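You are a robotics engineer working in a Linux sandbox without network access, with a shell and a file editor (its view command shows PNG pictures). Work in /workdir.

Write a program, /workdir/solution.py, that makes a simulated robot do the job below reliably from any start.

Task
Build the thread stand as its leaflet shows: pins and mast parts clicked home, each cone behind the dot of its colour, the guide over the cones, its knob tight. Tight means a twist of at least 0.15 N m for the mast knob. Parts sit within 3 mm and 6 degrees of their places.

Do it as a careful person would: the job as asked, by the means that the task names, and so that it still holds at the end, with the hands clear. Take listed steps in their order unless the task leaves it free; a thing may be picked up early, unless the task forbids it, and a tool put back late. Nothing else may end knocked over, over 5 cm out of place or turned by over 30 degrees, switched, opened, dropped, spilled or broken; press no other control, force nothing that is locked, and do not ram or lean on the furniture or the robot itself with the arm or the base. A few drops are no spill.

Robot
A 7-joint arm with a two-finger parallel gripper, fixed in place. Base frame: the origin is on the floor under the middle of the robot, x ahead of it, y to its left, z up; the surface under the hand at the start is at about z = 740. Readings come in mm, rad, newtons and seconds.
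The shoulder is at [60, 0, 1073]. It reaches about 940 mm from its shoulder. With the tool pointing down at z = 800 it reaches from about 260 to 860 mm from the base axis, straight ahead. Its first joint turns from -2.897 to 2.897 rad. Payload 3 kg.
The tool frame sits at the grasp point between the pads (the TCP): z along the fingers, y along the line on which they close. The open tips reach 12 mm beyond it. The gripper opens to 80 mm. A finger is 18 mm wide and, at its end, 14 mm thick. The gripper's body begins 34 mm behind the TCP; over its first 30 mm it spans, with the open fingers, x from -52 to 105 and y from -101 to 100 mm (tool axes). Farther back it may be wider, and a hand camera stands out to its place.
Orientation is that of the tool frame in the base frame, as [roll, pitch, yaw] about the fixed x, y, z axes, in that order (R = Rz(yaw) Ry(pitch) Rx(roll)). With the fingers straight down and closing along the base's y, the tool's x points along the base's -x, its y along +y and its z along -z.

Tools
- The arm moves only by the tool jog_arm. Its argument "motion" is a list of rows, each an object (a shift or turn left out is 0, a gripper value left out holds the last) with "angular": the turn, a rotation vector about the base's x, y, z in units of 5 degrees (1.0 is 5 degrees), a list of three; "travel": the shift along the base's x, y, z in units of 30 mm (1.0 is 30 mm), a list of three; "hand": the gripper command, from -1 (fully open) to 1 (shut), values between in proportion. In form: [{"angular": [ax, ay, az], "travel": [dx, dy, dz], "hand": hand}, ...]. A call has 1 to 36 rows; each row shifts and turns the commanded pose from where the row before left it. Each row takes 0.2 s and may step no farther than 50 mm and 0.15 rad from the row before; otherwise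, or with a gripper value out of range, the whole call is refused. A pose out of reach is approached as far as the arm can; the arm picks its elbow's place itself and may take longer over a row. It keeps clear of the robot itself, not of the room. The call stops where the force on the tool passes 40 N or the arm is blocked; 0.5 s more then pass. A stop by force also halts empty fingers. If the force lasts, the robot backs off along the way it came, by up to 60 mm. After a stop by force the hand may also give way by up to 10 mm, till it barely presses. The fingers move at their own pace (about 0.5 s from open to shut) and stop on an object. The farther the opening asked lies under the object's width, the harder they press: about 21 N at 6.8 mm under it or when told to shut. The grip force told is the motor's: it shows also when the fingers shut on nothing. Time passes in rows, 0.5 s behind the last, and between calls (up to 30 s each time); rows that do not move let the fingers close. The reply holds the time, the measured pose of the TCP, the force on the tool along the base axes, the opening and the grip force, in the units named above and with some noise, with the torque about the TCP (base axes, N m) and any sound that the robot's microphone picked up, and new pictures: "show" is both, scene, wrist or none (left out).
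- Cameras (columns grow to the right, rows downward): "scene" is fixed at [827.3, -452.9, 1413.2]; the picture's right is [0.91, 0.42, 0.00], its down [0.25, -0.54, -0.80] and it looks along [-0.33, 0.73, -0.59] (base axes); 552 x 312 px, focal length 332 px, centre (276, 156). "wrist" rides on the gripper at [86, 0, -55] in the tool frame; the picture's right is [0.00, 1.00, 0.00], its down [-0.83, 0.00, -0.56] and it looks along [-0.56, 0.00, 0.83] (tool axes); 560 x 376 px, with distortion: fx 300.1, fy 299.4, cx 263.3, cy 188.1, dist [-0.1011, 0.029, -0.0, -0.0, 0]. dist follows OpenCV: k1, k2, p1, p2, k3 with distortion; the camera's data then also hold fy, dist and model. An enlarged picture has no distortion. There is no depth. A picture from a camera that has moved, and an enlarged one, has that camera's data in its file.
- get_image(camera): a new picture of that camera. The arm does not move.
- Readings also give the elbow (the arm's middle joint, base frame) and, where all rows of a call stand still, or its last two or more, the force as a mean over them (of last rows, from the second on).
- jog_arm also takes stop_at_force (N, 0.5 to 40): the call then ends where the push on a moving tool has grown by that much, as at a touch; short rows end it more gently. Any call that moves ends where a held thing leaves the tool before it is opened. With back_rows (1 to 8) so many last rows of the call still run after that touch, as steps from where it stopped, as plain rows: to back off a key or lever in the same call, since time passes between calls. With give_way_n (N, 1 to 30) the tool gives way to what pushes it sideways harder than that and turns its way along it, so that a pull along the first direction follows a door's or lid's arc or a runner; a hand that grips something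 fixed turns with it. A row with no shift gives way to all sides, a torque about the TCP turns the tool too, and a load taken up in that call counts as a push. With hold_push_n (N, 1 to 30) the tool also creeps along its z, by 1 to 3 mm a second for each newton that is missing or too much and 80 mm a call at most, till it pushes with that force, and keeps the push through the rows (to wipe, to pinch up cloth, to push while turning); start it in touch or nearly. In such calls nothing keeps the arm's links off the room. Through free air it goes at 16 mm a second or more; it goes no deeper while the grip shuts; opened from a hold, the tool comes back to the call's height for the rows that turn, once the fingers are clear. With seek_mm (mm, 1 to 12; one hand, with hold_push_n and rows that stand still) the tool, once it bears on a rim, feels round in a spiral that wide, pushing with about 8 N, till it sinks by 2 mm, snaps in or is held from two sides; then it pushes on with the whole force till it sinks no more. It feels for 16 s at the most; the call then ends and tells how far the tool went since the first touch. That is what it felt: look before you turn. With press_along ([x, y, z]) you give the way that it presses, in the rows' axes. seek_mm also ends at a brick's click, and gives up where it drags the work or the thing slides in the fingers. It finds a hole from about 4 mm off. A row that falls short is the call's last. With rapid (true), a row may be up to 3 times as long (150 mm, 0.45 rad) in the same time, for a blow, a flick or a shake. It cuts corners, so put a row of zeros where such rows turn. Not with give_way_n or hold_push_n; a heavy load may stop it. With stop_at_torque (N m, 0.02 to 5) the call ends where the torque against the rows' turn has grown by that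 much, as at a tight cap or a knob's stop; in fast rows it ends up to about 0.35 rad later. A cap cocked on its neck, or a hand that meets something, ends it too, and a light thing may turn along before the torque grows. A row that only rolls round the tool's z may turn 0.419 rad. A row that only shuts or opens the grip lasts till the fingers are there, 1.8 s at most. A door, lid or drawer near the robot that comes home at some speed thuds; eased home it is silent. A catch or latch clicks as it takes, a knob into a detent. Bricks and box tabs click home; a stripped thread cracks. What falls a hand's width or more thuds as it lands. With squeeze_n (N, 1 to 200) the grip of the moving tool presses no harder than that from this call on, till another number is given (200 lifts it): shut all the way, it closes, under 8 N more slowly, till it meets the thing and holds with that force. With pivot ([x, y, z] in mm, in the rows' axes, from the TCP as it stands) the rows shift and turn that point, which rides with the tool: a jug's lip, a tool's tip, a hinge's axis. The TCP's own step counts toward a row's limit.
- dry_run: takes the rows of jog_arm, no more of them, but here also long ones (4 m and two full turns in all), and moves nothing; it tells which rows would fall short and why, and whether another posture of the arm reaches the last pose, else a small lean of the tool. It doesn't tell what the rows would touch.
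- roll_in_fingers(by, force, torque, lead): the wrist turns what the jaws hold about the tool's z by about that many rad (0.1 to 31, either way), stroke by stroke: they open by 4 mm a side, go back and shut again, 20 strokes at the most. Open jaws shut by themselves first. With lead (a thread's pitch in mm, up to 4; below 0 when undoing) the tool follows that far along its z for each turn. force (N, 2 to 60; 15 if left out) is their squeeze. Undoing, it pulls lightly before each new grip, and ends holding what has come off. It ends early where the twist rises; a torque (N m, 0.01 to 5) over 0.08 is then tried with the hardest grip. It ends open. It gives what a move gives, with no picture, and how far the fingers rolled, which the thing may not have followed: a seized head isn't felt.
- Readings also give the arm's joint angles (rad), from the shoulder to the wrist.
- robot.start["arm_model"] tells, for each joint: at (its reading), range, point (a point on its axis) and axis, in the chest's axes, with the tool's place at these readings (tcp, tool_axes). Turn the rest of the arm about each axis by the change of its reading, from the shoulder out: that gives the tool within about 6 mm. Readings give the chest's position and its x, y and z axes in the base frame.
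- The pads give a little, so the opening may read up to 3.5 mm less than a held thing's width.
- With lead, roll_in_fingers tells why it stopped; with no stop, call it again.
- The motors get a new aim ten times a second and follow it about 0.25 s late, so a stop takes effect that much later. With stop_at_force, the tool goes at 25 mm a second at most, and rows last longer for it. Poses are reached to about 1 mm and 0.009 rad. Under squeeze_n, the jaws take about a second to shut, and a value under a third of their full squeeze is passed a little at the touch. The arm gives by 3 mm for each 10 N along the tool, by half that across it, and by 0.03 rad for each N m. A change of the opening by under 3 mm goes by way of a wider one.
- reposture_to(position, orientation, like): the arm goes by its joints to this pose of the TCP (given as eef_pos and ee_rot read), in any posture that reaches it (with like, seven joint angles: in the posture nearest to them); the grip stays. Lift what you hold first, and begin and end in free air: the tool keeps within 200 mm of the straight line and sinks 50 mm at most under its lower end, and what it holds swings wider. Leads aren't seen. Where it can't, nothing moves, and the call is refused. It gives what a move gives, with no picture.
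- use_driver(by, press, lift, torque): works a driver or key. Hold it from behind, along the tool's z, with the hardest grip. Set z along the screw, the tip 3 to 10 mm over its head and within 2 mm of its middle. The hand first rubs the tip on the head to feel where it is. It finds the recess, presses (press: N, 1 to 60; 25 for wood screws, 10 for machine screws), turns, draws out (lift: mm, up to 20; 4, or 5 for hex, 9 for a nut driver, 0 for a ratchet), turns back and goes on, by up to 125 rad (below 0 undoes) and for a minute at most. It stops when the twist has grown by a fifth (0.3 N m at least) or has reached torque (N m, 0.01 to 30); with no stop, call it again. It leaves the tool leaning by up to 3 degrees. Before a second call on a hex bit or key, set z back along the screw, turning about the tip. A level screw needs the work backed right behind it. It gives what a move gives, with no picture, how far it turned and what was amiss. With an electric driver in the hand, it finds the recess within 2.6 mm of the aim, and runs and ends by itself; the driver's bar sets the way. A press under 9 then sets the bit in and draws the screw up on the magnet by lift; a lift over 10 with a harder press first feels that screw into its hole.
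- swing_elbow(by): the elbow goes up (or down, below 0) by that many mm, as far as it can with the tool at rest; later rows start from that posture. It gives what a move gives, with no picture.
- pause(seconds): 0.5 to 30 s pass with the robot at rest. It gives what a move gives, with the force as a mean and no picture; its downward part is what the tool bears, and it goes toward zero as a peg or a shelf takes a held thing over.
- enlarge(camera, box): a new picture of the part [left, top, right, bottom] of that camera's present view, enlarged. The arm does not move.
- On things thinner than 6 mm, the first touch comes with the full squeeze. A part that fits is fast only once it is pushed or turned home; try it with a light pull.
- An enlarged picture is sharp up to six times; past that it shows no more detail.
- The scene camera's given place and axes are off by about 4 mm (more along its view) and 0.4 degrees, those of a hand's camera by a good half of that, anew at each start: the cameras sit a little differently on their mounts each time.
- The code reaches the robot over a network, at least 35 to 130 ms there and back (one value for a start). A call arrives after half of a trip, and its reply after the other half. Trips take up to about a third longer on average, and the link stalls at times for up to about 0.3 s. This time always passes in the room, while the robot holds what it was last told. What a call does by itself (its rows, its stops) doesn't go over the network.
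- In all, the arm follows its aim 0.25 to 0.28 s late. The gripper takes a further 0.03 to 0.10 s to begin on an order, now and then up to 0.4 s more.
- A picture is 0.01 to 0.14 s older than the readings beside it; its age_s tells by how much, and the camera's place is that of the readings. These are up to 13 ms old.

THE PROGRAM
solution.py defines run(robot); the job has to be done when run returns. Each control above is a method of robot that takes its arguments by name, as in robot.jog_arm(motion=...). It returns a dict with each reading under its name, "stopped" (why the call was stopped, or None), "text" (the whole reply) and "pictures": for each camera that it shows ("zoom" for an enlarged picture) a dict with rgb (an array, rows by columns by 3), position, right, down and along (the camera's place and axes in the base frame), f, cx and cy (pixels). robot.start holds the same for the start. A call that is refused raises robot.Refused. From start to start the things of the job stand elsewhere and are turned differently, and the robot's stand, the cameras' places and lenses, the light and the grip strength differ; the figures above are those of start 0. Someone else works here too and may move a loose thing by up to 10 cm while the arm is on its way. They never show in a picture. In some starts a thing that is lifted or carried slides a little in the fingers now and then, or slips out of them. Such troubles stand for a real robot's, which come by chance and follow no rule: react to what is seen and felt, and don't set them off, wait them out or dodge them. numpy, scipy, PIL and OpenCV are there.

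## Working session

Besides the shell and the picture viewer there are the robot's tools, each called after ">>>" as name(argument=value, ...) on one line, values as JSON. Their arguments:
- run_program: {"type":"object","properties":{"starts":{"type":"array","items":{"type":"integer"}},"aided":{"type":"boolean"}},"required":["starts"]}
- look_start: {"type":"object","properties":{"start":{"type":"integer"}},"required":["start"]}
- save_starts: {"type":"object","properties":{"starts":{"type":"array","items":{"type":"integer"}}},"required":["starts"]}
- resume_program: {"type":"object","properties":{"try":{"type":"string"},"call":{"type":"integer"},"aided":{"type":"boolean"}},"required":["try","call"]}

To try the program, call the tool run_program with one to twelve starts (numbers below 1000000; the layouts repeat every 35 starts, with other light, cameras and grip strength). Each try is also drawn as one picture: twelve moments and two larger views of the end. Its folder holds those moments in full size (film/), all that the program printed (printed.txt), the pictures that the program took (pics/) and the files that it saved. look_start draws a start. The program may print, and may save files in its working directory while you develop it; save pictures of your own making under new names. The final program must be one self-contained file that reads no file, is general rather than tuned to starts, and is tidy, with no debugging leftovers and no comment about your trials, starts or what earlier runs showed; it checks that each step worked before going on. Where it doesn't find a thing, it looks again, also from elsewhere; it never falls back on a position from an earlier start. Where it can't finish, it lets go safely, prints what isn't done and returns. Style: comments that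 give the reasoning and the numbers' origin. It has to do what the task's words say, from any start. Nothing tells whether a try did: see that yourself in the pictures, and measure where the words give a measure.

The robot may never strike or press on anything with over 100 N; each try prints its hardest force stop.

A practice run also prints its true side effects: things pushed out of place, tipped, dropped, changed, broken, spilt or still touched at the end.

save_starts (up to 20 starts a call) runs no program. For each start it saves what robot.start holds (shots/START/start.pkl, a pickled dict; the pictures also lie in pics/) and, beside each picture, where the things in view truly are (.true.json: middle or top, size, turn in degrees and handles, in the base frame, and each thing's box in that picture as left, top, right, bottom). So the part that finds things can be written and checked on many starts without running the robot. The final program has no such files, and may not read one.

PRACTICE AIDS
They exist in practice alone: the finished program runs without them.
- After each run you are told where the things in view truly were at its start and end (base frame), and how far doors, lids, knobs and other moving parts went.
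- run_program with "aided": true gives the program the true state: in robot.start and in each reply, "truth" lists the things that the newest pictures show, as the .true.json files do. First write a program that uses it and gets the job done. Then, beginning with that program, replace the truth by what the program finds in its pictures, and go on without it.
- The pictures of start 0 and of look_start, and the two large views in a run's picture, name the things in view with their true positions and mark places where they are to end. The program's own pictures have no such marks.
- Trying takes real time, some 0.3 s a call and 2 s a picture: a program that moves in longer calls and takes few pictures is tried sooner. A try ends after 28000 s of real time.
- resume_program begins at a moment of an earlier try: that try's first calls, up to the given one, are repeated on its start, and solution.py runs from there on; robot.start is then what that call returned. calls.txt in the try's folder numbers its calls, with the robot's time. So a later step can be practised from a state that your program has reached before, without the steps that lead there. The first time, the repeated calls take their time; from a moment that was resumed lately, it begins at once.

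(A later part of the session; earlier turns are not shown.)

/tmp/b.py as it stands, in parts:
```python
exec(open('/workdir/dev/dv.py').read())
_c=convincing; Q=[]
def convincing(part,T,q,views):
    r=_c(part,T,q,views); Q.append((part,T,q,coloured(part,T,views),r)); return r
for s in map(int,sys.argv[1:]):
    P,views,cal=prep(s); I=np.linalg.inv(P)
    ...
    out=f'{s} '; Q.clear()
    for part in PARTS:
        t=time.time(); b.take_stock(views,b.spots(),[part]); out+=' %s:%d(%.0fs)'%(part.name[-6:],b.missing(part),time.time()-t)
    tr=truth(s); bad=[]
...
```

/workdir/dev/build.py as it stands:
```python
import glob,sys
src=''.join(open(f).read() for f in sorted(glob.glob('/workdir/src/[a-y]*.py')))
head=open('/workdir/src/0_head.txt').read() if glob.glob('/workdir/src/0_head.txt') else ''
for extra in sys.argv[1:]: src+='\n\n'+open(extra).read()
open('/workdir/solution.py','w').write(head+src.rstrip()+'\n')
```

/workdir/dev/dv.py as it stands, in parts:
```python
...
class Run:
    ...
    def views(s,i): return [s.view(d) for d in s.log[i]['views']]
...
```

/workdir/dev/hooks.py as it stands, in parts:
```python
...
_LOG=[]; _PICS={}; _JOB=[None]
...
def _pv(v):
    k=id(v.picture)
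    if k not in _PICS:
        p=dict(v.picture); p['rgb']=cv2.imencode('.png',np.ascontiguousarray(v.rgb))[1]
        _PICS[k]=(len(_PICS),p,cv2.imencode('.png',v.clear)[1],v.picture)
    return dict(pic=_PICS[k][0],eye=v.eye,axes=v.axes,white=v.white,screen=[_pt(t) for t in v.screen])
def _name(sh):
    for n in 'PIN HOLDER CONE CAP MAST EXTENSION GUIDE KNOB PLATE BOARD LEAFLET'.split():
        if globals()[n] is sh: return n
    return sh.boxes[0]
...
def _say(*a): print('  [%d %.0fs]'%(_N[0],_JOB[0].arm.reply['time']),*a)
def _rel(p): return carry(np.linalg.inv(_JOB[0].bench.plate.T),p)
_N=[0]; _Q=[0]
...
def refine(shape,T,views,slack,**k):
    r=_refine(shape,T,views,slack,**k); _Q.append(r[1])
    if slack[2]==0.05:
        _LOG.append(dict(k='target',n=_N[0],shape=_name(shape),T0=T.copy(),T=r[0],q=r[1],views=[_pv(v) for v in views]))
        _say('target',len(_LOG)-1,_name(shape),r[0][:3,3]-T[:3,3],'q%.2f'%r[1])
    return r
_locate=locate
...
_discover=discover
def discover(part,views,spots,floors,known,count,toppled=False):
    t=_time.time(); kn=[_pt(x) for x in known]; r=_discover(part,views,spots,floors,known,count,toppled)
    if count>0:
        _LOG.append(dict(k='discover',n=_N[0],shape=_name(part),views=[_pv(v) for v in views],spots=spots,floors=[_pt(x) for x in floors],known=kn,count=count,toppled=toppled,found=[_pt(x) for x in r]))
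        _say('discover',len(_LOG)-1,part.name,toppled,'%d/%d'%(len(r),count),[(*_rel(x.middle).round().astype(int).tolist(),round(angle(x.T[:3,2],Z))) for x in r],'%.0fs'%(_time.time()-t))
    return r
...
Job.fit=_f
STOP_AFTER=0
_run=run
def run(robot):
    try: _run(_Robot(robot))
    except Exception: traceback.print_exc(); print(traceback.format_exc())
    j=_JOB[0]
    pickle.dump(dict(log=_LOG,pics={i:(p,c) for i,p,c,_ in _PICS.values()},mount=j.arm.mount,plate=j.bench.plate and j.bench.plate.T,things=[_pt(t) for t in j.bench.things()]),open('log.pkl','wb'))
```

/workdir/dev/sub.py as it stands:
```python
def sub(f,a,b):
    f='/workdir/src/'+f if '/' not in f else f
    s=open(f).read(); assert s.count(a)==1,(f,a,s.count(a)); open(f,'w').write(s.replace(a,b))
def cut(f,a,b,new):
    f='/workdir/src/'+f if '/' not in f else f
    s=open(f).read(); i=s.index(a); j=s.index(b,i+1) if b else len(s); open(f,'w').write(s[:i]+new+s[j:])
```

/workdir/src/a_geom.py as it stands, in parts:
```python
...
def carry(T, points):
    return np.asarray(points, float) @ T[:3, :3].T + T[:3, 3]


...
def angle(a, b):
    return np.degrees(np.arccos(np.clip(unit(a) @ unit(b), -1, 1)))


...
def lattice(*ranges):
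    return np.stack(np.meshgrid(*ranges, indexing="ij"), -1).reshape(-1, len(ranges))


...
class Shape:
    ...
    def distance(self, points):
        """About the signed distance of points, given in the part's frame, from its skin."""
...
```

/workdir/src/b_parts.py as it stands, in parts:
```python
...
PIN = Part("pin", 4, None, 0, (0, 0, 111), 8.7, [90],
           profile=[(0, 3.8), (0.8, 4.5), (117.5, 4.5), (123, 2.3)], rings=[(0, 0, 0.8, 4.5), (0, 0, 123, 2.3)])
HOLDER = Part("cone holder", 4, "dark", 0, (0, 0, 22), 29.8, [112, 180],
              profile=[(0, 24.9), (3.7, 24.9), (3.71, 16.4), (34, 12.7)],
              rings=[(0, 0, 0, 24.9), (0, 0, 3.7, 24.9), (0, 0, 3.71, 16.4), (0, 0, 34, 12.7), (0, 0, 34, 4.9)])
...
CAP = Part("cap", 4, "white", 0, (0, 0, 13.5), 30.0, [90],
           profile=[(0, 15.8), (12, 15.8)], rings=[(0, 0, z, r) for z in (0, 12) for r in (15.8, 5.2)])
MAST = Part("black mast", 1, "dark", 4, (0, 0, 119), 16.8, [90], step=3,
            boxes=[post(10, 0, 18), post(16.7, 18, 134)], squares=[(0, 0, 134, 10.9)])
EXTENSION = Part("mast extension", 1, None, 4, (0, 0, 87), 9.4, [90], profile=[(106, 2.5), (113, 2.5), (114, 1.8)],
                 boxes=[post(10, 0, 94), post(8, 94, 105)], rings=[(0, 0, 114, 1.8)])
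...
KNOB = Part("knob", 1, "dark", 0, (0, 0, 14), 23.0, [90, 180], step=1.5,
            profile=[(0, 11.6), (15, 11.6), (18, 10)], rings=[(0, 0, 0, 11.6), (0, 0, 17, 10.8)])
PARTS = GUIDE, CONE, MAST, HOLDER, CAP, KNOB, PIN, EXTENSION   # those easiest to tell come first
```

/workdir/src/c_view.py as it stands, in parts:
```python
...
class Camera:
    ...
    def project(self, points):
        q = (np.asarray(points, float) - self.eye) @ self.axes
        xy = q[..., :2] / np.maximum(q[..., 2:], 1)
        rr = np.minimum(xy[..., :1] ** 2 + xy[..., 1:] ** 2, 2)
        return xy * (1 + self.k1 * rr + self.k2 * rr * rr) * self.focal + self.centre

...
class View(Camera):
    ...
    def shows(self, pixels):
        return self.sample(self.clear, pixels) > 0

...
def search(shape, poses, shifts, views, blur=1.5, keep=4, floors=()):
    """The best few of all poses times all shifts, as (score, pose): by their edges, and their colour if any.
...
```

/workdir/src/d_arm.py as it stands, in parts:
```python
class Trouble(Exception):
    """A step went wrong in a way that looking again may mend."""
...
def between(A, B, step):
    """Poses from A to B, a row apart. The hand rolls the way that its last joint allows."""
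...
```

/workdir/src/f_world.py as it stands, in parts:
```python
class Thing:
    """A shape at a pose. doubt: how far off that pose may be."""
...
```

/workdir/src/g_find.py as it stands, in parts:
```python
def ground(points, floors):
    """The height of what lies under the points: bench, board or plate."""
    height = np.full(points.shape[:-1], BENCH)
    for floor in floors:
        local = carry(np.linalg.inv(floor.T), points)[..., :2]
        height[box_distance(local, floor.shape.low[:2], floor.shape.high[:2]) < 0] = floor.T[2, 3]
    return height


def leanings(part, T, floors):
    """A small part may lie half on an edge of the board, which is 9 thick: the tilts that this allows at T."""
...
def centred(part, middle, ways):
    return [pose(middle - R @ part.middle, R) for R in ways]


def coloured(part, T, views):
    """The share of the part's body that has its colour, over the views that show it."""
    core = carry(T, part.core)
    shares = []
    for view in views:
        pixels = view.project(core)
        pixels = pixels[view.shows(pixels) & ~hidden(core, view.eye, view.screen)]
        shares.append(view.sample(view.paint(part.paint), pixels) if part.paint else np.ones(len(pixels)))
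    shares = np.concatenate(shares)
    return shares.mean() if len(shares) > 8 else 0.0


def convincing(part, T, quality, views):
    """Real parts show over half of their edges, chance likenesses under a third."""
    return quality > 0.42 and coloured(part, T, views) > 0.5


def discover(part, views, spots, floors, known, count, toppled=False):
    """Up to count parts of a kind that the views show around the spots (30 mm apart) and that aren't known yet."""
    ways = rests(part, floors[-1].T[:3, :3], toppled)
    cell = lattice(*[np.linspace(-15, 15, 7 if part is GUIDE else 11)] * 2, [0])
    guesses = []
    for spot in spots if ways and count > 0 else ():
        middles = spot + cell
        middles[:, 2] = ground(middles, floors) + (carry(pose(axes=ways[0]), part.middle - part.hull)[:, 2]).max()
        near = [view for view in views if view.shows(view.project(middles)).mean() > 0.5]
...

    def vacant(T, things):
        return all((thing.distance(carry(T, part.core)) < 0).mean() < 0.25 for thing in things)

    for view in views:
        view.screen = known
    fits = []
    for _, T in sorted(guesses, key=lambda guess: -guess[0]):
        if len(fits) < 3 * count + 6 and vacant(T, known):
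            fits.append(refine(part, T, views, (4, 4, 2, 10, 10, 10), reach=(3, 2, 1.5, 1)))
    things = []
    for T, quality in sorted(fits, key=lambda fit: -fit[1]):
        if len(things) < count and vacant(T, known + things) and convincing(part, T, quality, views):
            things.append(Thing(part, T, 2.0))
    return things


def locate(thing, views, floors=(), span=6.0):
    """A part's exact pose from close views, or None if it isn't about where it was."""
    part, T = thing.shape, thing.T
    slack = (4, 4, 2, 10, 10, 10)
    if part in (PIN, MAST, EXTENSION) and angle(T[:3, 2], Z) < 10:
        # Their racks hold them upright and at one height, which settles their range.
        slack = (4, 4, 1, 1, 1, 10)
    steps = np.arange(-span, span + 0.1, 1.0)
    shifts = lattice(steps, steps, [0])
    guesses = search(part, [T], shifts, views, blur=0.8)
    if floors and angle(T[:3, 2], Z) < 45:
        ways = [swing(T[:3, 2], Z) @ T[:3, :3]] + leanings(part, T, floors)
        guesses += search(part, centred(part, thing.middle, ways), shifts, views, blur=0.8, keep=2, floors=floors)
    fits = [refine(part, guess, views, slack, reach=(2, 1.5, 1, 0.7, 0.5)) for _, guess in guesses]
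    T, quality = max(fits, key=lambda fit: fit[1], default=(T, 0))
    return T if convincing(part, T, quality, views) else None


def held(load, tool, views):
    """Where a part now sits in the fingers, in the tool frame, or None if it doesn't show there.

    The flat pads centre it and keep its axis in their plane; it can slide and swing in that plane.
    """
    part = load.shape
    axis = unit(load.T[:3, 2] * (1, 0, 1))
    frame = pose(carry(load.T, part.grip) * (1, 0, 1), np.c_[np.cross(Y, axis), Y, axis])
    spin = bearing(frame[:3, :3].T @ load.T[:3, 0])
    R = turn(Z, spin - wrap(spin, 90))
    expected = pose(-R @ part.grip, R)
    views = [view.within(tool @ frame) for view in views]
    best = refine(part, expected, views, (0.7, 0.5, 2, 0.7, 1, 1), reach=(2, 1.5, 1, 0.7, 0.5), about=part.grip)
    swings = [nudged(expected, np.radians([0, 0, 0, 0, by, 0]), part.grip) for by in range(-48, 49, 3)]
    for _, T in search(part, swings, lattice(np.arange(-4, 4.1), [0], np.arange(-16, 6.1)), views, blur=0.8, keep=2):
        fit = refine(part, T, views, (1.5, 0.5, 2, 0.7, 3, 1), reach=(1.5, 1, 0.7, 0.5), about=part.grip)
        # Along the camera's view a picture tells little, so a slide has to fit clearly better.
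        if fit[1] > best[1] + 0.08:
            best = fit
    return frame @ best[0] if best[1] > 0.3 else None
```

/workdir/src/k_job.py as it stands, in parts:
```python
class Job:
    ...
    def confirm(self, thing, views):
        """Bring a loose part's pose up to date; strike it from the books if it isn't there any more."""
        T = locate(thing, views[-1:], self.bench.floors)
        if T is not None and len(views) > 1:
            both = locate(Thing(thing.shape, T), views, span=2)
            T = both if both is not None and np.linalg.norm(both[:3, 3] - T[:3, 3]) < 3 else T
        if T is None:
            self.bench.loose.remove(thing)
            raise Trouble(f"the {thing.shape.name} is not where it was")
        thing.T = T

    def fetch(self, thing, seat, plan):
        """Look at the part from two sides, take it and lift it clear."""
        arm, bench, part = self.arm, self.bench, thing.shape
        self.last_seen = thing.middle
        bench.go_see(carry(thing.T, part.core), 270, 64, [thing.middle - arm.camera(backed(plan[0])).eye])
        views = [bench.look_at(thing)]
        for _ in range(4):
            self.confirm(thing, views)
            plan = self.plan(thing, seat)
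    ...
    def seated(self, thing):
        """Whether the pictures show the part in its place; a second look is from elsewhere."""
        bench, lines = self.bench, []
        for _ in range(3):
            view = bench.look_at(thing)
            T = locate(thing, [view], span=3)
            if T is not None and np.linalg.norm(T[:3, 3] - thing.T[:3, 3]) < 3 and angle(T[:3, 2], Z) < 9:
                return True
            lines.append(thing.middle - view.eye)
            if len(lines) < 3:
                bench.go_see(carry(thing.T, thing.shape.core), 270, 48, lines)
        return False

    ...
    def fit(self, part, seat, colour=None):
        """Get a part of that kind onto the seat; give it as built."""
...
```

View /workdir/pics/a.png

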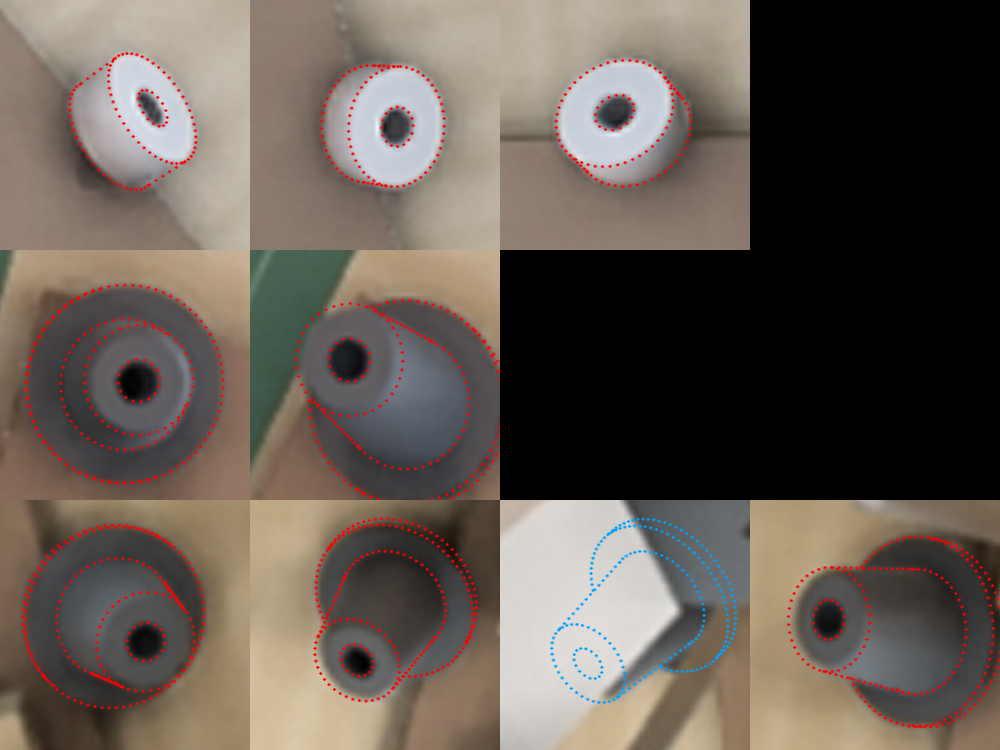

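```bash
cd /workdir; python3 - <<'E'
exec(open('dev/sub.py').read())
cut('g_find.py','def convincing(','def discover(','')
cut('g_find.py','    def vacant','def held(','''    def vacant(T, things):
        # Core points lie 3 mm inside the part, so they can't be right next to another thing.
        return all((thing.distance(carry(T, part.core)) < 2) .mean() < 0.25 for thing in things)

    for view in views:
        view.screen = known
    tried, fits = [], []
    for _, T in sorted(guesses, key=lambda guess: -guess[0]):
        guess = Thing(part, T)
        if len(tried) < 2 * count + 5 and vacant(T, known) and all(np.linalg.norm(guess.middle - p) > 7 for p in tried):
            tried.append(guess.middle)
            near = [view for view in views if view.shows(view.project(carry(T, part.core))).mean() > 0.3]
            fits.append(locate(guess, near, floors, span=4))
    things = []
    for T, quality in sorted(fits, key=lambda fit: -fit[1]):
        if len(things) < count and quality > CONVINCING and vacant(T, known + things):
            things.append(Thing(part, T, 2.0))
    return things


def locate(thing, views, floors=(), span=6.0):
    """A part's exact pose within span of where it is thought to be, and how well that fits the views."""
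    part, T = thing.shape, thing.T
    slack = (4, 4, 2, 10, 10, 10)
    if part in (PIN, MAST, EXTENSION) and angle(T[:3, 2], Z) < 10:
        # Their racks hold them upright and at one height, which settles their range.
        slack = (4, 4, 1, 1, 1, 10)
    steps = np.arange(-span, span + 0.1, 1.0)
    shifts = lattice(steps, steps, [0])
    guesses = search(part, [T], shifts, views, blur=0.8)
    if floors and part in (CAP, HOLDER, KNOB) and angle(T[:3, 2], Z) < 45:
        ways = [np.eye(3)] + leanings(part, T, floors)
        guesses += search(part, centred(part, thing.middle, ways), shifts, views, blur=0.8, keep=2, floors=floors)
    fits = [refine(part, guess, views, slack, reach=(2, 1.5, 1, 0.7, 0.5)) for _, guess in guesses]
    T, quality = max(fits, key=lambda fit: fit[1], default=(T, 0.0))
    return T, quality * (coloured(part, T, views) > 0.5)


''')
s=open('src/g_find.py').read().replace('< 2) .mean()','< 2).mean()')
s=s.replace('def ground(','''CONVINCING = 0.42   # real parts show over half of their edges, chance likenesses under a third


def ground(''',1)
open('src/g_find.py','w').write(s)
cut('k_job.py','        T = locate(thing, views[-1:]','    def fetch','''        T, quality = locate(thing, views[-1:], self.bench.floors)
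        if quality < CONVINCING:
            self.bench.loose.remove(thing)
            raise Trouble(f"the {thing.shape.name} is not where it was")
        thing.T = T
        if len(views) > 1:
            # The earlier view fixes the range, unless the part was moved in between.
            T, quality = locate(thing, views, span=2)
            if quality > CONVINCING and np.linalg.norm(T[:3, 3] - thing.T[:3, 3]) < 3:
                thing.T = T

''')
sub('k_job.py','''            T = locate(thing, [view], span=3)
            if T is not None and np''','''            T, quality = locate(thing, [view], span=3)
            if quality > CONVINCING and np''')
cut('dev/hooks.py','def locate(','_held=','''_QUIET=[0]
def locate(thing,views,*a,**k):
    T,q=_locate(thing,views,*a,**k)
    if _QUIET[0]: _QUIET.append(q); return T,q
    _LOG.append(dict(k='locate',n=_N[0],shape=_name(thing.shape),T0=thing.T.copy(),T=T,q=q,views=[_pv(v) for v in views]))
    _say('locate',len(_LOG)-1,_name(thing.shape),len(views),'q%.2f'%q,_rel(T[:3,3]),'d',T[:3,3]-thing.T[:3,3],'tilt %.1f'%angle(T[:3,2],Z))
    return T,q
''')
sub('dev/hooks.py','r=_discover(part,views,spots,floors,known,count,toppled)\n','_QUIET[:]=[1]; r=_discover(part,views,spots,floors,known,count,toppled); qs=sorted(_QUIET[1:])[::-1][:count+3]; _QUIET[:]=[0]\n')
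sub('dev/hooks.py',"for x in r],'%.0fs'","for x in r],[round(100*q) for q in qs],'%.0fs'")
s=open('/tmp/b.py').read()
a=s.index('_c=convincing'); b=s.index('for s in map')
s=s[:a]+'''_l=locate; Q=[]
def locate(thing,*a,**k):
    r=_l(thing,*a,**k); Q.append((thing.shape,r[1])); return r
'''+s[b:]
a=s.index('    for part in PARTS:\n        print'); b=s.index('    pickle.dump')
s=s[:a]+'''    print('     ',*[part.name[-4:]+str(sorted([round(100*q) for p,q in Q if p is part])[::-1][:part.count+2]).replace(' ','') for part in PARTS])
'''+s[b:]
open('/tmp/b.py','w').write(s)
E
export OMP_NUM_THREADS=1; (python3 /tmp/b.py 15 2 4 5 7 9 > /tmp/o1 2>&1 & python3 /tmp/b.py 10 17 11 13 16 19 >/tmp/o2 2>&1; wait); cat /tmp/o1 /tmp/o2
```

```text
15  guide:0(19s) cone:0(1s) k mast:0(1s) holder:0(5s) cap:0(7s) knob:0(3s) pin:0(4s) ension:0(10s) []
      uide[88,88,61] cone[84,82,78,74,38,36] mast[74,43,42] lder[74,68,66,65,32,29] cap[80,79,76,76,75,75] knob[62,34,31] pin[71,70,68,64,46,43] sion[46,42,36]
2  guide:0(20s) cone:0(1s) k mast:0(1s) holder:0(4s) cap:0(7s) knob:0(2s) pin:1(4s) ension:1(11s) [('spool pin', 49)]
      uide[84,84,60] cone[84,82,79,73,42,29] mast[64,29,20] lder[66,61,57,56,56,53] cap[80,80,79,79,79,79] knob[65,34,34] pin[65,63,61,37,33,32] sion[41,37,30]
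4  guide:0(18s) cone:0(1s) k mast:0(1s) holder:0(3s) cap:0(7s) knob:0(2s) pin:0(4s) ension:1(11s) []
      uide[81,81,81] cone[83,83,73,71,27,27] mast[65,33,29] lder[66,66,63,60,58,31] cap[82,79,75,74,74,73] knob[62,31,31] pin[62,59,58,53,36,34] sion[41,39,31]
5  guide:0(17s) cone:0(1s) k mast:0(1s) holder:0(4s) cap:0(8s) knob:0(2s) pin:0(4s) ension:1(11s) []
      uide[81,81,56] cone[82,78,76,68,26,26] mast[67,33,31] lder[67,65,65,63,63,59] cap[79,78,78,78,75,75] knob[58,31,29] pin[63,63,59,58,46,36] sion[39,32,30]
7  guide:0(20s) cone:0(2s) k mast:0(1s) holder:0(5s) cap:0(7s) knob:0(2s) pin:1(4s) ension:1(11s) [('spool pin', 50)]
      uide[81,81,69] cone[80,77,74,67,47,33] mast[72,26,25] lder[64,61,58,58,58,58] cap[82,78,77,77,71,71] knob[69,66,23] pin[63,62,55,42,39,35] sion[31,27,27]
9  guide:0(18s) cone:0(2s) k mast:0(1s) holder:0(4s) cap:0(8s) knob:0(2s) pin:0(4s) ension:0(11s) []
      uide[86,85,72] cone[86,86,85,80,72,64] mast[73,52,35] lder[72,69,67,65,65,50] cap[80,80,78,77,72,28] knob[65,40,31] pin[67,66,64,61,44,42] sion[47,37,34]
Traceback (most recent call last):
  File "/tmp/b.py", line 11, in <module>
    t=time.time(); b.take_stock(views,b.spots(),[part]); out+=' %s:%d(%.0fs)'%(part.name[-6:],b.missing(part),time.time()-t)
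                   ~~~~~~~~~~~~^^^^^^^^^^^^^^^^^^^^^^^^
  File "/workdir/src/j_bench.py", line 122, in take_stock
    for thing in discover(part, views, spots, self.floors, self.things(), self.missing(part), toppled):
                 ~~~~~~~~^^^^^^^^^^^^^^^^^^^^^^^^^^^^^^^^^^^^^^^^^^^^^^^^^^^^^^^^^^^^^^^^^^^^^^^^^^^^^
  File "/workdir/src/g_find.py", line 84, in discover
    fits.append(locate(guess, near, floors, span=4))
                ~~~~~~^^^^^^^^^^^^^^^^^^^^^^^^^^^^^
  File "/tmp/b.py", line 4, in locate
    r=_l(thing,*a,**k); Q.append((thing.shape,r[1])); return r
  File "/workdir/src/g_find.py", line 107, in locate
    return T, quality * (coloured(part, T, views) > 0.5)
                         ~~~~~~~~^^^^^^^^^^^^^^^^
  File "/workdir/src/g_find.py", line 49, in coloured
    shares = np.concatenate(shares)
ValueError: need at least one array to concatenate
```

```bash
cd /workdir; python3 - <<'E'
exec(open('dev/sub.py').read())
sub('g_find.py','    shares = []\n','    shares = [[]]\n')
E
python3 dev/build.py dev/hooks.py; sed -i 's/^STOP_AFTER=0/STOP_AFTER=5/' solution.py; python3 -c "import solution"
```

```text
(no output)
```

>>> run_program(starts=[1,2,7])

```text
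start 1: the program ran to its end; ended at 392 s after 277 calls; force stops 0; side effects: none; picture: runs/012_start1/film.png
truly, at the start (base frame, mm): cone holder middle [633.0, 60.0, 766.0], turned -55.0 degrees; yellow thread cone middle [342.0, 424.0, 786.0], turned -45.0 degrees; spool cap middle [493.0, 466.0, 752.0], turned 96.0 degrees; cone holder middle [767.0, -60.0, 764.0], turned -65.0 degrees; green thread cone middle [339.0, 548.0, 786.0], turned -45.0 degrees; spool cap middle [245.0, 405.0, 755.0], turned 10.0 degrees; cone holder middle [546.0, 24.0, 766.0], turned -160.0 degrees; red thread cone middle [402.0, 484.0, 786.0], turned -45.0 degrees; spool cap middle [448.0, 683.0, 746.0], turned -115.0 degrees; cone holder middle [625.0, -89.0, 766.0], turned -81.0 degrees; blue thread cone middle [254.0, 487.0, 786.0], turned -54.0 degrees; spool cap middle [152.0, 474.0, 753.0], turned 70.0 degrees; thread guide middle [423.0, 151.0, 756.0], turned 169.0 degrees; spool pin middle [719.0, 186.0, 810.0], turned -45.0 degrees; spool pin middle [754.0, 151.0, 810.0], turned -45.0 degrees; spool pin middle [790.0, 115.0, 810.0], turned -45.0 degrees
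truly, at the end (base frame, mm): cone holder middle [633.0, 60.0, 766.0], turned -55.0 degrees; yellow thread cone middle [342.0, 424.0, 786.0], turned -45.0 degrees; spool cap middle [494.0, 467.0, 752.0], turned 96.0 degrees; cone holder middle [768.0, -60.0, 764.0], turned -64.0 degrees; green thread cone middle [339.0, 548.0, 786.0], turned -45.0 degrees; spool cap middle [245.0, 405.0, 755.0], turned 10.0 degrees; cone holder middle [455.0, 345.0, 790.0], turned -101.0 degrees; red thread cone middle [402.0, 484.0, 786.0], turned -45.0 degrees; cone holder middle [625.0, -89.0, 766.0], turned -81.0 degrees; blue thread cone middle [254.0, 487.0, 786.0], turned -54.0 degrees; spool cap middle [151.0, 474.0, 753.0], turned 70.0 degrees; thread guide middle [423.0, 151.0, 756.0], turned 169.0 degrees; spool pin middle [455.0, 345.0, 817.0], turned -19.0 degrees; spool pin middle [502.0, 298.0, 816.0], turned -66.0 degrees; spool pin middle [548.0, 251.0, 816.0], turned -33.0 degrees; spool pin middle [594.0, 204.0, 817.0], turned -26.0 degrees
.8] F [0.4 0.  2.8] 
  [184 259s] ! jog_arm None heard: snap at [547.7 251.7 864.9] F [-0.4 -0.5 13.7] w 8.7
  [184 262s] press 14 {} snap foot [ 32.7   0.6 -18.3] F [-0.4 -0.5 13.7] 
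  [188 266s] locate 48 PIN 1 q0.78 [ 32.4   1.1 -17.8] d [ 0.4  1.2 -0.5] tilt 0.4
== pin None cpu 50
  [188 266s] plan 49 pin roll 40 tilt 0 pitch 0 open 23 0.2s
  [191 272s] locate 50 PIN 1 q0.41 [355.   73.3 -23.5] d [ 2.3 -4.7  0.4] tilt 0.6
pin: the pin is not where it was
  [203 288s] discover 51 pin False 1/1 [(350, 75, 38, 0)] [78, 53, 45, 43] 1s
  [203 288s] plan 52 pin roll 104 tilt 0 pitch 0 open 23 0.2s
  [206 293s] locate 53 PIN 1 q0.60 [352.5  78.7 -23.3] d [4.4 0.6 0. ] tilt 0.2
  [206 293s] plan 54 pin roll 10 tilt 0 pitch 0 open 23 0.2s
  [209 296s] locate 55 PIN 1 q0.46 [351.4  78.2 -22.8] d [-1.1  0.4  0.5] tilt 0.2
  [209 296s] locate 56 PIN 2 q0.63 [350.4  75.4 -22. ] d [-2.7 -1.2  0.8] tilt 1.0
  [209 296s] plan 57 pin roll 5 tilt 0 pitch 0 open 23 0.2s
  [219 307s] held 58 [75. 76. 79.] foot [  3.4  -0.3 112.7] d [ 3.5 -0.2  0.6] turn 1.5 w8.4
  [223 312s] held 59 [79. 76. 81.] foot [  3.6  -0.5 112.5] d [ 0.2 -0.2 -0.2] turn 0.0 w8.4
  [223 312s] target 60 PLATE [-0.4  0.   0. ] q0.68
  [227 314s] held 61 [75. 75. 75.] foot [  3.6  -0.2 112.2] d [-0.   0.3 -0.3] turn 0.1 w8.4
  [227 314s] target 62 PLATE [-0.1  0.1 -0. ] q0.64
  [232 322s] press 4 {}  foot [98.9  0.1 -7. ] F [-0.4  0.5  1.5] 
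  [233 322s] ! jog_arm None heard: snap at [596.4 205.4 867.7] F [-1.  -0.1 12.8] w 8.4
  [233 324s] press 14 {} snap foot [ 99.1   0.9 -16.8] F [-1.  -0.1 12.8] 
  [237 329s] locate 63 PIN 1 q0.68 [ 99.4   1.3 -16.7] d [1.2 0.7 0.6] tilt 0.1
== cone holder None cpu 53
  [237 329s] plan 64 cone holder roll 13 tilt 1 pitch 0 open 44 5.5s
  [240 339s] locate 65 HOLDER 1 q0.73 [ 192.1 -161.7  -23.4] d [0.2 0.3 0.2] tilt 0.4
  [240 339s] plan 66 cone holder roll -78 tilt 0 pitch 0 open 44 4.6s
  [243 346s] locate 67 HOLDER 1 q0.72 [ 191.8 -161.7  -23.7] d [-0.2  0.2 -0.3] tilt 0.6
  [243 346s] locate 68 HOLDER 2 q0.68 [ 192.5 -162.   -24.6] d [ 0.3 -0.7 -0.9] tilt 0.5
  [243 346s] plan 69 cone holder roll -76 tilt 0 pitch 0 open 44 4.7s
  [262 372s] held 70 [70. 66. 66.] foot [ 0.5  0.2 21.4] d [ 0.1  0.1 -0.3] turn 0.1 w30.4
  [268 380s] held 71 [76. 73. 75.] foot [ 0.   0.  21.1] d [-0.5 -0.2 -0.3] turn 0.2 w30.4
  [268 380s] target 72 PIN [ 0.7 -0.2 -0. ] q0.85
  [277 391s] locate 73 HOLDER 1 q0.60 [-99.5   0.6   0.8] d [-1.5  1.   0.7] tilt 2.4
Not done: dev stop

start 2: the program ran to its end; ended at 440 s after 320 calls; force stops 0; side effects: none; picture: runs/012_start2/film.png
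truly, at the start (base frame, mm): cone holder middle [586.0, 91.0, 766.0], turned -70.0 degrees; yellow thread cone middle [307.0, 601.0, 786.0], turned -45.0 degrees; spool cap middle [247.0, 765.0, 755.0], turned 22.0 degrees; cone holder middle [571.0, 257.0, 766.0], turned -71.0 degrees; green thread cone middle [303.0, 725.0, 786.0], turned -45.0 degrees; cone holder middle [726.0, 103.0, 763.0], turned 136.0 degrees; red thread cone middle [377.0, 670.0, 786.0], turned -66.0 degrees; spool cap middle [313.0, 334.0, 750.0], turned -78.0 degrees; cone holder middle [825.0, 189.0, 762.0], turned -19.0 degrees; blue thread cone middle [243.0, 665.0, 786.0], turned -45.0 degrees; spool cap middle [366.0, 768.0, 746.0], turned -158.0 degrees; thread guide middle [397.0, 359.0, 756.0], turned -45.0 degrees; spool pin middle [684.0, 363.0, 810.0], turned -45.0 degrees; spool pin middle [719.0, 328.0, 810.0], turned -45.0 degrees; spool pin middle [754.0, 292.0, 810.0], turned -45.0 degrees; spool pin middle [790.0, 257.0, 810.0], turned -45.0 degrees
truly, at the end (base frame, mm): cone holder middle [586.0, 91.0, 766.0], turned -70.0 degrees; yellow thread cone middle [307.0, 601.0, 786.0], turned -45.0 degrees; spool cap middle [247.0, 765.0, 755.0], turned 22.0 degrees; cone holder middle [571.0, 257.0, 766.0], turned -71.0 degrees; green thread cone middle [303.0, 725.0, 786.0], turned -45.0 degrees; cone holder middle [726.0, 103.0, 763.0], turned 136.0 degrees; red thread cone middle [377.0, 670.0, 786.0], turned -66.0 degrees; spool cap middle [313.0, 334.0, 750.0], turned -78.0 degrees; cone holder middle [826.0, 189.0, 762.0], turned -19.0 degrees; blue thread cone middle [243.0, 665.0, 786.0], turned -45.0 degrees; spool cap middle [366.0, 768.0, 746.0],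 turned -158.0 degrees; thread guide middle [397.0, 359.0, 756.0], turned -45.0 degrees; spool pin middle [419.0, 521.0, 816.0], turned -20.0 degrees; spool pin middle [439.0, 501.0, 778.0], turned 62.0 degrees; spool pin middle [466.0, 474.0, 816.0], turned -14.0 degrees; spool pin middle [513.0, 429.0, 816.0], turned -24.0 degrees
h 0 open 23 0.2s
  [180 256s] locate 46 PIN 1 q0.77 [350.1  75.7 -23.7] d [-2.6  4.1 -0.5] tilt 0.3
  [180 256s] locate 47 PIN 2 q0.78 [350.5  74.5 -23.2] d [-0.6 -1.1  0.5] tilt 0.0
  [180 256s] plan 48 pin roll 34 tilt 0 pitch 0 open 23 0.2s
  [190 268s] held 49 [81. 80. 63.] foot [ -0.9  -0.5 110.9] d [-0.9 -1.4  0.1] turn 0.4 w8.5
  [196 274s] held 50 [66. 28. 26.] foot [ -0.8  -0.8 110.7] d [ 0.1 -0.3 -0.2] turn 0.1 w8.5
  [196 274s] target 51 PLATE [-0.1 -0.1 -0. ] q0.66
  [200 276s] held 52 [69. 34. 27.] foot [ -0.9  -0.5 110.9] d [-0.1  0.4  0.3] turn 0.0 w8.5
  [200 276s] target 53 PLATE [0.1 0.1 0. ] q0.63
  [210 288s] press 4 {}  foot [34.4  0.8  0.3] F [ 0.5 -0.1  4.8] 
pin: it stands on the rim
  [216 293s] held 54 [67. 25. 30.] foot [ -0.8  -0.8 111.2] d [ 0.1 -0.3  0.3] turn 0.1 w8.5
  [216 293s] target 55 PLATE [-0.3 -0.  -0. ] q0.62
  [220 295s] held 56 [67. 24. 34.] foot [ -0.8  -0.6 111.2] d [0.  0.1 0. ] turn 0.1 w8.5
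  [220 295s] target 57 PLATE [0.4 0.  0. ] q0.63
  [230 308s] press 4 {}  foot [32.5 -0.9  0.2] F [-0.3  0.8  3.6] 
  [231 308s] ! jog_arm stopped in row 12: it sank and bears again, or is held from two sides; the commanded pose is now the measured one  at [511.5 427.5 870.5] F [0.6 0.1 0.1] w 8.5
  [231 310s] press 8 {'rows': 36, 'seek_mm': 4}  foot [ 32.6   1.  -13.3] F [0.6 0.1 0.1] stopped in row 12: it sank and bears again, or is held from two sides; the commanded pose is now the measured one
  [232 310s] ! jog_arm None heard: snap at [512.2 428.3 865.9] F [-1.5  0.2 14. ] w 8.5
  [232 313s] press 14 {} snap foot [ 32.3   2.4 -17.9] F [-1.5  0.2 14. ] 
  [236 317s] locate 58 PIN 1 q0.67 [ 31.9   1.9 -17.6] d [ 0.5  2.1 -0.3] tilt 0.5
== pin None cpu 64
  [236 317s] plan 59 pin NONE 0.0s
  [245 335s] plan 60 pin NONE 0.0s
pin: no pin found that can be taken
  [248 339s] plan 61 pin NONE 0.0s
  [257 351s] plan 62 pin NONE 0.0s
pin: no pin found that can be taken
  [260 356s] plan 63 pin NONE 0.0s
  [269 368s] plan 64 pin NONE 0.0s
pin: no pin found that can be taken
  [272 372s] plan 65 pin NONE 0.0s
  [281 385s] plan 66 pin NONE 0.0s
pin: no pin found that can be taken
  [284 389s] plan 67 pin NONE 0.0s
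  [293 402s] plan 68 pin NONE 0.0s
pin: no pin found that can be taken
  [296 406s] plan 69 pin NONE 0.1s
  [305 419s] plan 70 pin NONE 0.0s
pin: no pin found that can be taken
  [308 423s] plan 71 pin NONE 0.0s
  [317 435s] plan 72 pin NONE 0.0s
pin: no pin found that can be taken
Not done: the pin could not be seated

start 7: the program ran to its end; ended at 457 s after 316 calls; force stops 0; side effects: none; picture: runs/012_start7/film.png
truly, at the start (base frame, mm): cone holder middle [728.0, 89.0, 766.0], turned -165.0 degrees; yellow thread cone middle [307.0, 530.0, 786.0], turned -45.0 degrees; spool cap middle [38.0, 546.0, 746.0], turned 175.0 degrees; cone holder middle [592.0, -5.0, 765.0], turned -173.0 degrees; green thread cone middle [303.0, 654.0, 786.0], turned -45.0 degrees; spool cap middle [489.0, 541.0, 752.0], turned 102.0 degrees; cone holder middle [530.0, 77.0, 766.0], turned -91.0 degrees; red thread cone middle [367.0, 591.0, 786.0], turned -45.0 degrees; spool cap middle [141.0, 540.0, 755.0], turned -116.0 degrees; cone holder middle [695.0, 350.0, 762.0], turned -47.0 degrees; blue thread cone middle [230.0, 582.0, 786.0], turned -85.0 degrees; spool cap middle [218.0, 749.0, 746.0], turned -118.0 degrees; thread guide middle [397.0, 288.0, 756.0], turned -45.0 degrees; spool pin middle [684.0, 292.0, 810.0], turned -45.0 degrees; spool pin middle [719.0, 257.0, 810.0], turned -45.0 degrees; spool pin middle [754.0, 221.0, 810.0], turned -45.0 degrees
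truly, at the end (base frame, mm): cone holder middle [728.0, 89.0, 766.0], turned -165.0 degrees; yellow thread cone middle [307.0, 530.0, 786.0], turned -45.0 degrees; spool cap middle [38.0, 546.0, 746.0], turned 175.0 degrees; cone holder middle [592.0, -5.0, 764.0], turned -173.0 degrees; green thread cone middle [303.0, 654.0, 786.0], turned -45.0 degrees; spool cap middle [489.0, 541.0, 752.0], turned 102.0 degrees; cone holder middle [530.0, 77.0, 766.0], turned -91.0 degrees; red thread cone middle [367.0, 591.0, 786.0], turned -45.0 degrees; spool cap middle [141.0, 540.0, 755.0], turned -116.0 degrees; cone holder middle [695.0, 350.0, 762.0], turned -47.0 degrees; blue thread cone middle [230.0, 582.0, 786.0], turned -85.0 degrees; spool cap middle [218.0, 749.0, 746.0], turned -118.0 degrees; thread guide middle [397.0, 288.0, 756.0], turned -45.0 degrees; spool pin middle [684.0, 293.0, 810.0], turned -45.0 degrees; spool pin middle [419.0, 450.0, 817.0], turned -20.0 degrees; spool pin middle [466.0, 403.0, 816.0], turned -24.0 degrees
 now the measured one  at [462.3 402.8 870.1] F [ 0.1 -0.3  0. ] w 8.5
  [186 266s] press 8 {'rows': 36, 'seek_mm': 4}  foot [-35.8  -1.5 -15.5] F [ 0.1 -0.3  0. ] stopped in row 36: it sank and bears again, or is held from two sides; the commanded pose is now the measured one
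  [187 266s] ! jog_arm None heard: snap at [462.8 403.1 865.5] F [-1.1 -0.3 13.5] w 8.5
  [187 268s] press 14 {} snap foot [-35.5  -0.8 -20.1] F [-1.1 -0.3 13.5] 
  [191 272s] locate 41 PIN 1 q0.84 [-34.7  -0.9 -17.5] d [-1.9  0.6 -0.2] tilt 1.1
== pin None cpu 76
  [191 272s] plan 42 pin NONE 1.7s
  [191 272s] plan 43 pin roll 125 tilt 0 pitch 0 open 23 0.2s
  [194 279s] locate 44 PIN 1 q0.84 [349.8  74.9 -22.5] d [ 0.4 -0.1 -0.2] tilt 0.1
  [194 279s] plan 45 pin roll 35 tilt 0 pitch 0 open 23 0.2s
  [197 282s] locate 46 PIN 1 q0.82 [350.   74.9 -22.7] d [ 0.1 -0.2 -0.2] tilt 0.2
  [197 282s] locate 47 PIN 2 q0.82 [349.8  75.8 -23.2] d [ 0.5  0.8 -0.5] tilt 0.1
  [197 282s] plan 48 pin roll 35 tilt 0 pitch 0 open 23 0.2s
  [209 294s] held 49 [78. 63. 61.] foot [ -0.4  -0.2 110.4] d [ 0.2 -0.4 -0.5] turn 0.2 w8.4
  [213 299s] held 50 [74. 70. 72.] foot [ -0.2   0.1 110.5] d [0.2 0.3 0.2] turn 0.2 w8.4
  [213 299s] target 51 PLATE [-0.4  0.3 -0. ] q0.65
  [217 302s] held 52 [69. 66. 64.] foot [ -0.3  -0.2 110.2] d [-0.  -0.3 -0.3] turn 0.1 w8.4
  [217 302s] target 53 PLATE [0.2 0.1 0. ] q0.62
  [227 313s] press 4 {}  foot [32.8  0.4 -7.9] F [-0.2 -0.9  1.7] 
  [228 313s] ! jog_arm None heard: snap at [513.6 356.9 864.7] F [-0.8 -0.3 13.8] w 8.4
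  [228 315s] press 14 {} snap foot [ 33.2   1.4 -17.7] F [-0.8 -0.3 13.8] 
  [232 320s] locate 54 PIN 1 q0.75 [ 32.9   1.  -17.5] d [ 0.6  0.8 -0.2] tilt 0.7
== pin None cpu 79
  [232 320s] plan 55 pin NONE 1.7s
  [241 338s] plan 56 pin NONE 1.8s
pin: no pin found that can be taken
  [244 343s] plan 57 pin NONE 1.8s
  [253 357s] plan 58 pin NONE 1.6s
pin: no pin found that can be taken
  [256 362s] plan 59 pin NONE 1.9s
  [265 376s] plan 60 pin NONE 1.8s
pin: no pin found that can be taken
  [268 381s] plan 61 pin NONE 1.6s
  [277 395s] plan 62 pin NONE 1.7s
pin: no pin found that can be taken
  [280 400s] plan 63 pin NONE 1.7s
  [289 414s] plan 64 pin NONE 1.8s
pin: no pin found that can be taken
  [292 419s] plan 65 pin NONE 1.7s
  [301 433s] plan 66 pin NONE 1.9s
pin: no pin found that can be taken
  [304 438s] plan 67 pin NONE 1.8s
  [313 452s] plan 68 pin NONE 1.7s
pin: no pin found that can be taken
Not done: the pin could not be seated
```

```bash
cd /workdir; head -c 9000 runs/012_start2/printed.txt | cut -c1-190
```

```text
  [40 44s] discover 0 guide False 1/1 [(0, -130, -17, 1)] [84, 70, 59, 59] 29s
  [40 44s] discover 1 cone False 4/4 [(-325, -23, 14, 0), (-325, 62, 14, 0), (-234, 76, 14, 0), (-235, -23, 14, 0)] [83, 80, 78, 71, 44, 28, 26] 3s
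  [40 44s] discover 2 black mast False 1/1 [(240, 10, 46, 0)] [64, 23, 20, 18] 2s
  [40 44s] discover 3 cone holder False 4/4 [(323, -186, -7, 1), (195, -80, -7, 1), (413, -79, -9, 15), (423, 52, -10, 11)] [71, 62, 57, 56, 56, 54, 54] 6s
  [40 44s] discover 4 cap False 4/4 [(-311, 137, -27, 1), (-406, -149, -20, 29), (-42, -207, -23, 19), (-393, 51, -18, 1)] [82, 79, 78, 78, 77, 49, 48] 10s
  [40 44s] discover 5 knob False 1/1 [(-166, -103, -14, 4)] [64, 40, 35, 26] 2s
  [49 86s] discover 6 pin False 4/4 [(350, 75, 38, 0), (300, 75, 39, 0), (250, 75, 39, 0), (200, 75, 38, 0)] [63, 62, 60, 56, 43, 38, 35] 1s
  [49 86s] discover 7 mast extension False 1/1 [(349, 97, 33, 1)] [47, 45, 44, 41] 2s
== pin None cpu 45
  [49 86s] plan 8 pin roll 186 tilt 0 pitch 0 open 23 0.3s
  [52 94s] locate 9 PIN 1 q0.68 [199.8  75.6 -22.8] d [ 0.2 -0.2  0.2] tilt 0.3
  [52 94s] plan 10 pin roll 81 tilt 0 pitch 0 open 23 0.2s
  [55 96s] locate 11 PIN 1 q0.71 [199.5  75.5 -22.8] d [-0.2  0.2  0. ] tilt 0.4
  [55 96s] locate 12 PIN 2 q0.68 [198.5  76.  -23.2] d [-0.4  1.1 -0.4] tilt 0.8
  [55 96s] plan 13 pin roll 80 tilt 1 pitch 0 open 23 0.2s
  [67 110s] held 14 [75. 49. 45.] foot [  0.7  -0.5 111.5] d [ 0.8 -0.3 -0. ] turn 0.4 w8.7
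  [73 116s] held 15 [86. 87. 85.] foot [  1.1  -0.2 111. ] d [ 0.5  0.3 -0.4] turn 0.2 w8.7
  [73 116s] target 16 PLATE [ 0.6  0.4 -0. ] q0.77
  [77 118s] held 17 [83. 79. 83.] foot [  0.9   0.2 111.1] d [-0.2  0.4  0.1] turn 0.1 w8.7
  [77 118s] target 18 PLATE [-0.1 -0.2 -0. ] q0.75
  [87 131s] press 4 {}  foot [-99.5  -0.6  -6.8] F [-0.5 -0.3  3.4] 
  [88 131s] ! jog_arm None heard: snap at [419.6 521.1 866.5] F [-0.4  0.1 13. ] w 8.7
  [88 134s] press 14 {} snap foot [-99.7   0.3 -17.3] F [-0.4  0.1 13. ] 
  [92 137s] locate 19 PIN 1 q0.77 [-100.4   -0.   -17.2] d [-1.   1.   0.1] tilt 0.3
== pin None cpu 47
  [92 137s] plan 20 pin roll 38 tilt 0 pitch 0 open 23 0.2s
  [95 142s] locate 21 PIN 1 q0.82 [249.   74.7 -22.9] d [-1. -0. -0.] tilt 0.3
  [95 142s] plan 22 pin roll 158 tilt 0 pitch 0 open 23 0.2s
  [98 145s] locate 23 PIN 1 q0.83 [248.7  74.3 -23. ] d [-0.4 -0.  -0.1] tilt 0.5
  [98 145s] locate 24 PIN 2 q0.85 [248.9  74.5 -23.3] d [ 0.2  0.1 -0.4] tilt 0.2
  [98 145s] plan 25 pin roll 158 tilt 0 pitch 0 open 23 0.2s
  [112 160s] held 26 [82. 82. 82.] foot [ -0.2  -0.2 110.9] d [0.4 0.4 0.2] turn 0.2 w8.4
  [115 164s] ! jog_arm stopped in row 1: the held thing left the tool; the commanded pose is now the measured one  at [464.6 473.5 909.1] F [ 0.2  0.1 -0.1] w 0.2
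pin: stopped in row 1: the held thing left the tool; the commanded pose is now the measured one
  [127 181s] discover 27 pin False 0/1 [] [31, 31, 21, 21] 1s
  [127 181s] discover 28 pin True 1/1 [(72, 78, 2, 90)] [61, 59, 58, 53] 11s
  [127 181s] plan 29 pin NONE 0.0s
  [127 181s] plan 30 pin roll -65 tilt 0 pitch 0 open 23 0.1s
  [130 196s] locate 31 PIN 1 q0.52 [298.8  79.8 -23. ] d [2.6 3.6 0.1] tilt 0.2
  [130 196s] plan 32 pin roll 31 tilt 0 pitch 0 open 23 0.1s
  [133 200s] locate 33 PIN 1 q0.54 [299.3  78.9 -22.8] d [-0.3 -1.   0.2] tilt 0.1
  [133 200s] locate 34 PIN 2 q0.66 [299.6  76.9 -22.2] d [-1.2 -1.7  0.7] tilt 0.6
  [133 200s] plan 35 pin roll 21 tilt 1 pitch 0 open 23 0.1s
  [147 215s] held 36 [75. 76. 43.] foot [  1.4  -0.5 111.9] d [ 1.2 -0.6  0.5] turn 0.6 w8.5
  [153 221s] held 37 [74. 24. 24.] foot [  2.2  -0.5 112.3] d [ 0.8 -0.   0.4] turn 0.3 w8.5
  [153 221s] target 38 PLATE [-0.8  0.1 -0. ] q0.61
  [159 225s] held 39 [76. 44. 25.] foot [  2.   -0.4 112.1] d [-0.2  0.1 -0.3] turn 0.2 w8.5
  [159 225s] target 40 PLATE [0.7 0.2 0. ] q0.62
  [169 238s] press 4 {}  foot [-33.3  -0.1  -6.4] F [ 0.4 -0.4  3.5] 
  [170 238s] ! jog_arm None heard: snap at [466.1 476.  867.8] F [-0.4 -0.7 14.2] w 8.5
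  [170 240s] press 14 {} snap foot [-33.7   0.7 -16.9] F [-0.4 -0.7 14.2] 
  [174 245s] locate 41 PIN 1 q0.71 [-33.1  -0.1 -16.9] d [-0.1  0.   0.4] tilt 0.1
== pin None cpu 62
  [174 245s] plan 42 pin NONE 0.0s
  [174 245s] plan 43 pin roll 30 tilt 0 pitch 0 open 23 0.2s
  [177 250s] locate 44 PIN 1 q0.50 [354.9  74.6 -23.2] d [ 3.5 -3.4  0.1] tilt 0.2
  [177 250s] plan 45 pin roll 34 tilt 0 pitch 0 open 23 0.2s
  [180 256s] locate 46 PIN 1 q0.77 [350.1  75.7 -23.7] d [-2.6  4.1 -0.5] tilt 0.3
  [180 256s] locate 47 PIN 2 q0.78 [350.5  74.5 -23.2] d [-0.6 -1.1  0.5] tilt 0.0
  [180 256s] plan 48 pin roll 34 tilt 0 pitch 0 open 23 0.2s
  [190 268s] held 49 [81. 80. 63.] foot [ -0.9  -0.5 110.9] d [-0.9 -1.4  0.1] turn 0.4 w8.5
  [196 274s] held 50 [66. 28. 26.] foot [ -0.8  -0.8 110.7] d [ 0.1 -0.3 -0.2] turn 0.1 w8.5
  [196 274s] target 51 PLATE [-0.1 -0.1 -0. ] q0.66
  [200 276s] held 52 [69. 34. 27.] foot [ -0.9  -0.5 110.9] d [-0.1  0.4  0.3] turn 0.0 w8.5
  [200 276s] target 53 PLATE [0.1 0.1 0. ] q0.63
  [210 288s] press 4 {}  foot [34.4  0.8  0.3] F [ 0.5 -0.1  4.8] 
pin: it stands on the rim
  [216 293s] held 54 [67. 25. 30.] foot [ -0.8  -0.8 111.2] d [ 0.1 -0.3  0.3] turn 0.1 w8.5
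  [216 293s] target 55 PLATE [-0.3 -0.  -0. ] q0.62
  [220 295s] held 56 [67. 24. 34.] foot [ -0.8  -0.6 111.2] d [0.  0.1 0. ] turn 0.1 w8.5
  [220 295s] target 57 PLATE [0.4 0.  0. ] q0.63
  [230 308s] press 4 {}  foot [32.5 -0.9  0.2] F [-0.3  0.8  3.6] 
  [231 308s] ! jog_arm stopped in row 12: it sank and bears again, or is held from two sides; the commanded pose is now the measured one  at [511.5 427.5 870.5] F [0.6 0.1 0.1] w 8.5
  [231 310s] press 8 {'rows': 36, 'seek_mm': 4}  foot [ 32.6   1.  -13.3] F [0.6 0.1 0.1] stopped in row 12: it sank and bears again, or is held from two sides; the commanded pose is now the
  [232 310s] ! jog_arm None heard: snap at [512.2 428.3 865.9] F [-1.5  0.2 14. ] w 8.5
  [232 313s] press 14 {} snap foot [ 32.3   2.4 -17.9] F [-1.5  0.2 14. ] 
  [236 317s] locate 58 PIN 1 q0.67 [ 31.9   1.9 -17.6] d [ 0.5  2.1 -0.3] tilt 0.5
== pin None cpu 64
  [236 317s] plan 59 pin NONE 0.0s
  [245 335s] plan 60 pin NONE 0.0s
pin: no pin found that can be taken
  [248 339s] plan 61 pin NONE 0.0s
  [257 351s] plan 62 pin NONE 0.0s
pin: no pin found that can be taken
  [260 356s] plan 63 pin NONE 0.0s
  [269 368s] plan 64 pin NONE 0.0s
pin: no pin found that can be taken
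  [272 372s] plan 65 pin NONE 0.0s
  [281 385s] plan 66 pin NONE 0.0s
pin: no pin found that can be taken
  [284 389s] plan 67 pin NONE 0.0s
  [293 402s] plan 68 pin NONE 0.0s
pin: no pin found that can be taken
  [296 406s] plan 69 pin NONE 0.1s
  [305 419s] plan 70 pin NONE 0.0s
pin: no pin found that can be taken
  [308 423s] plan 71 pin NONE 0.0s
  [317 435s] plan 72 pin NONE 0.0s
pin: no pin found that can be taken
Not done: the pin could not be seated
```

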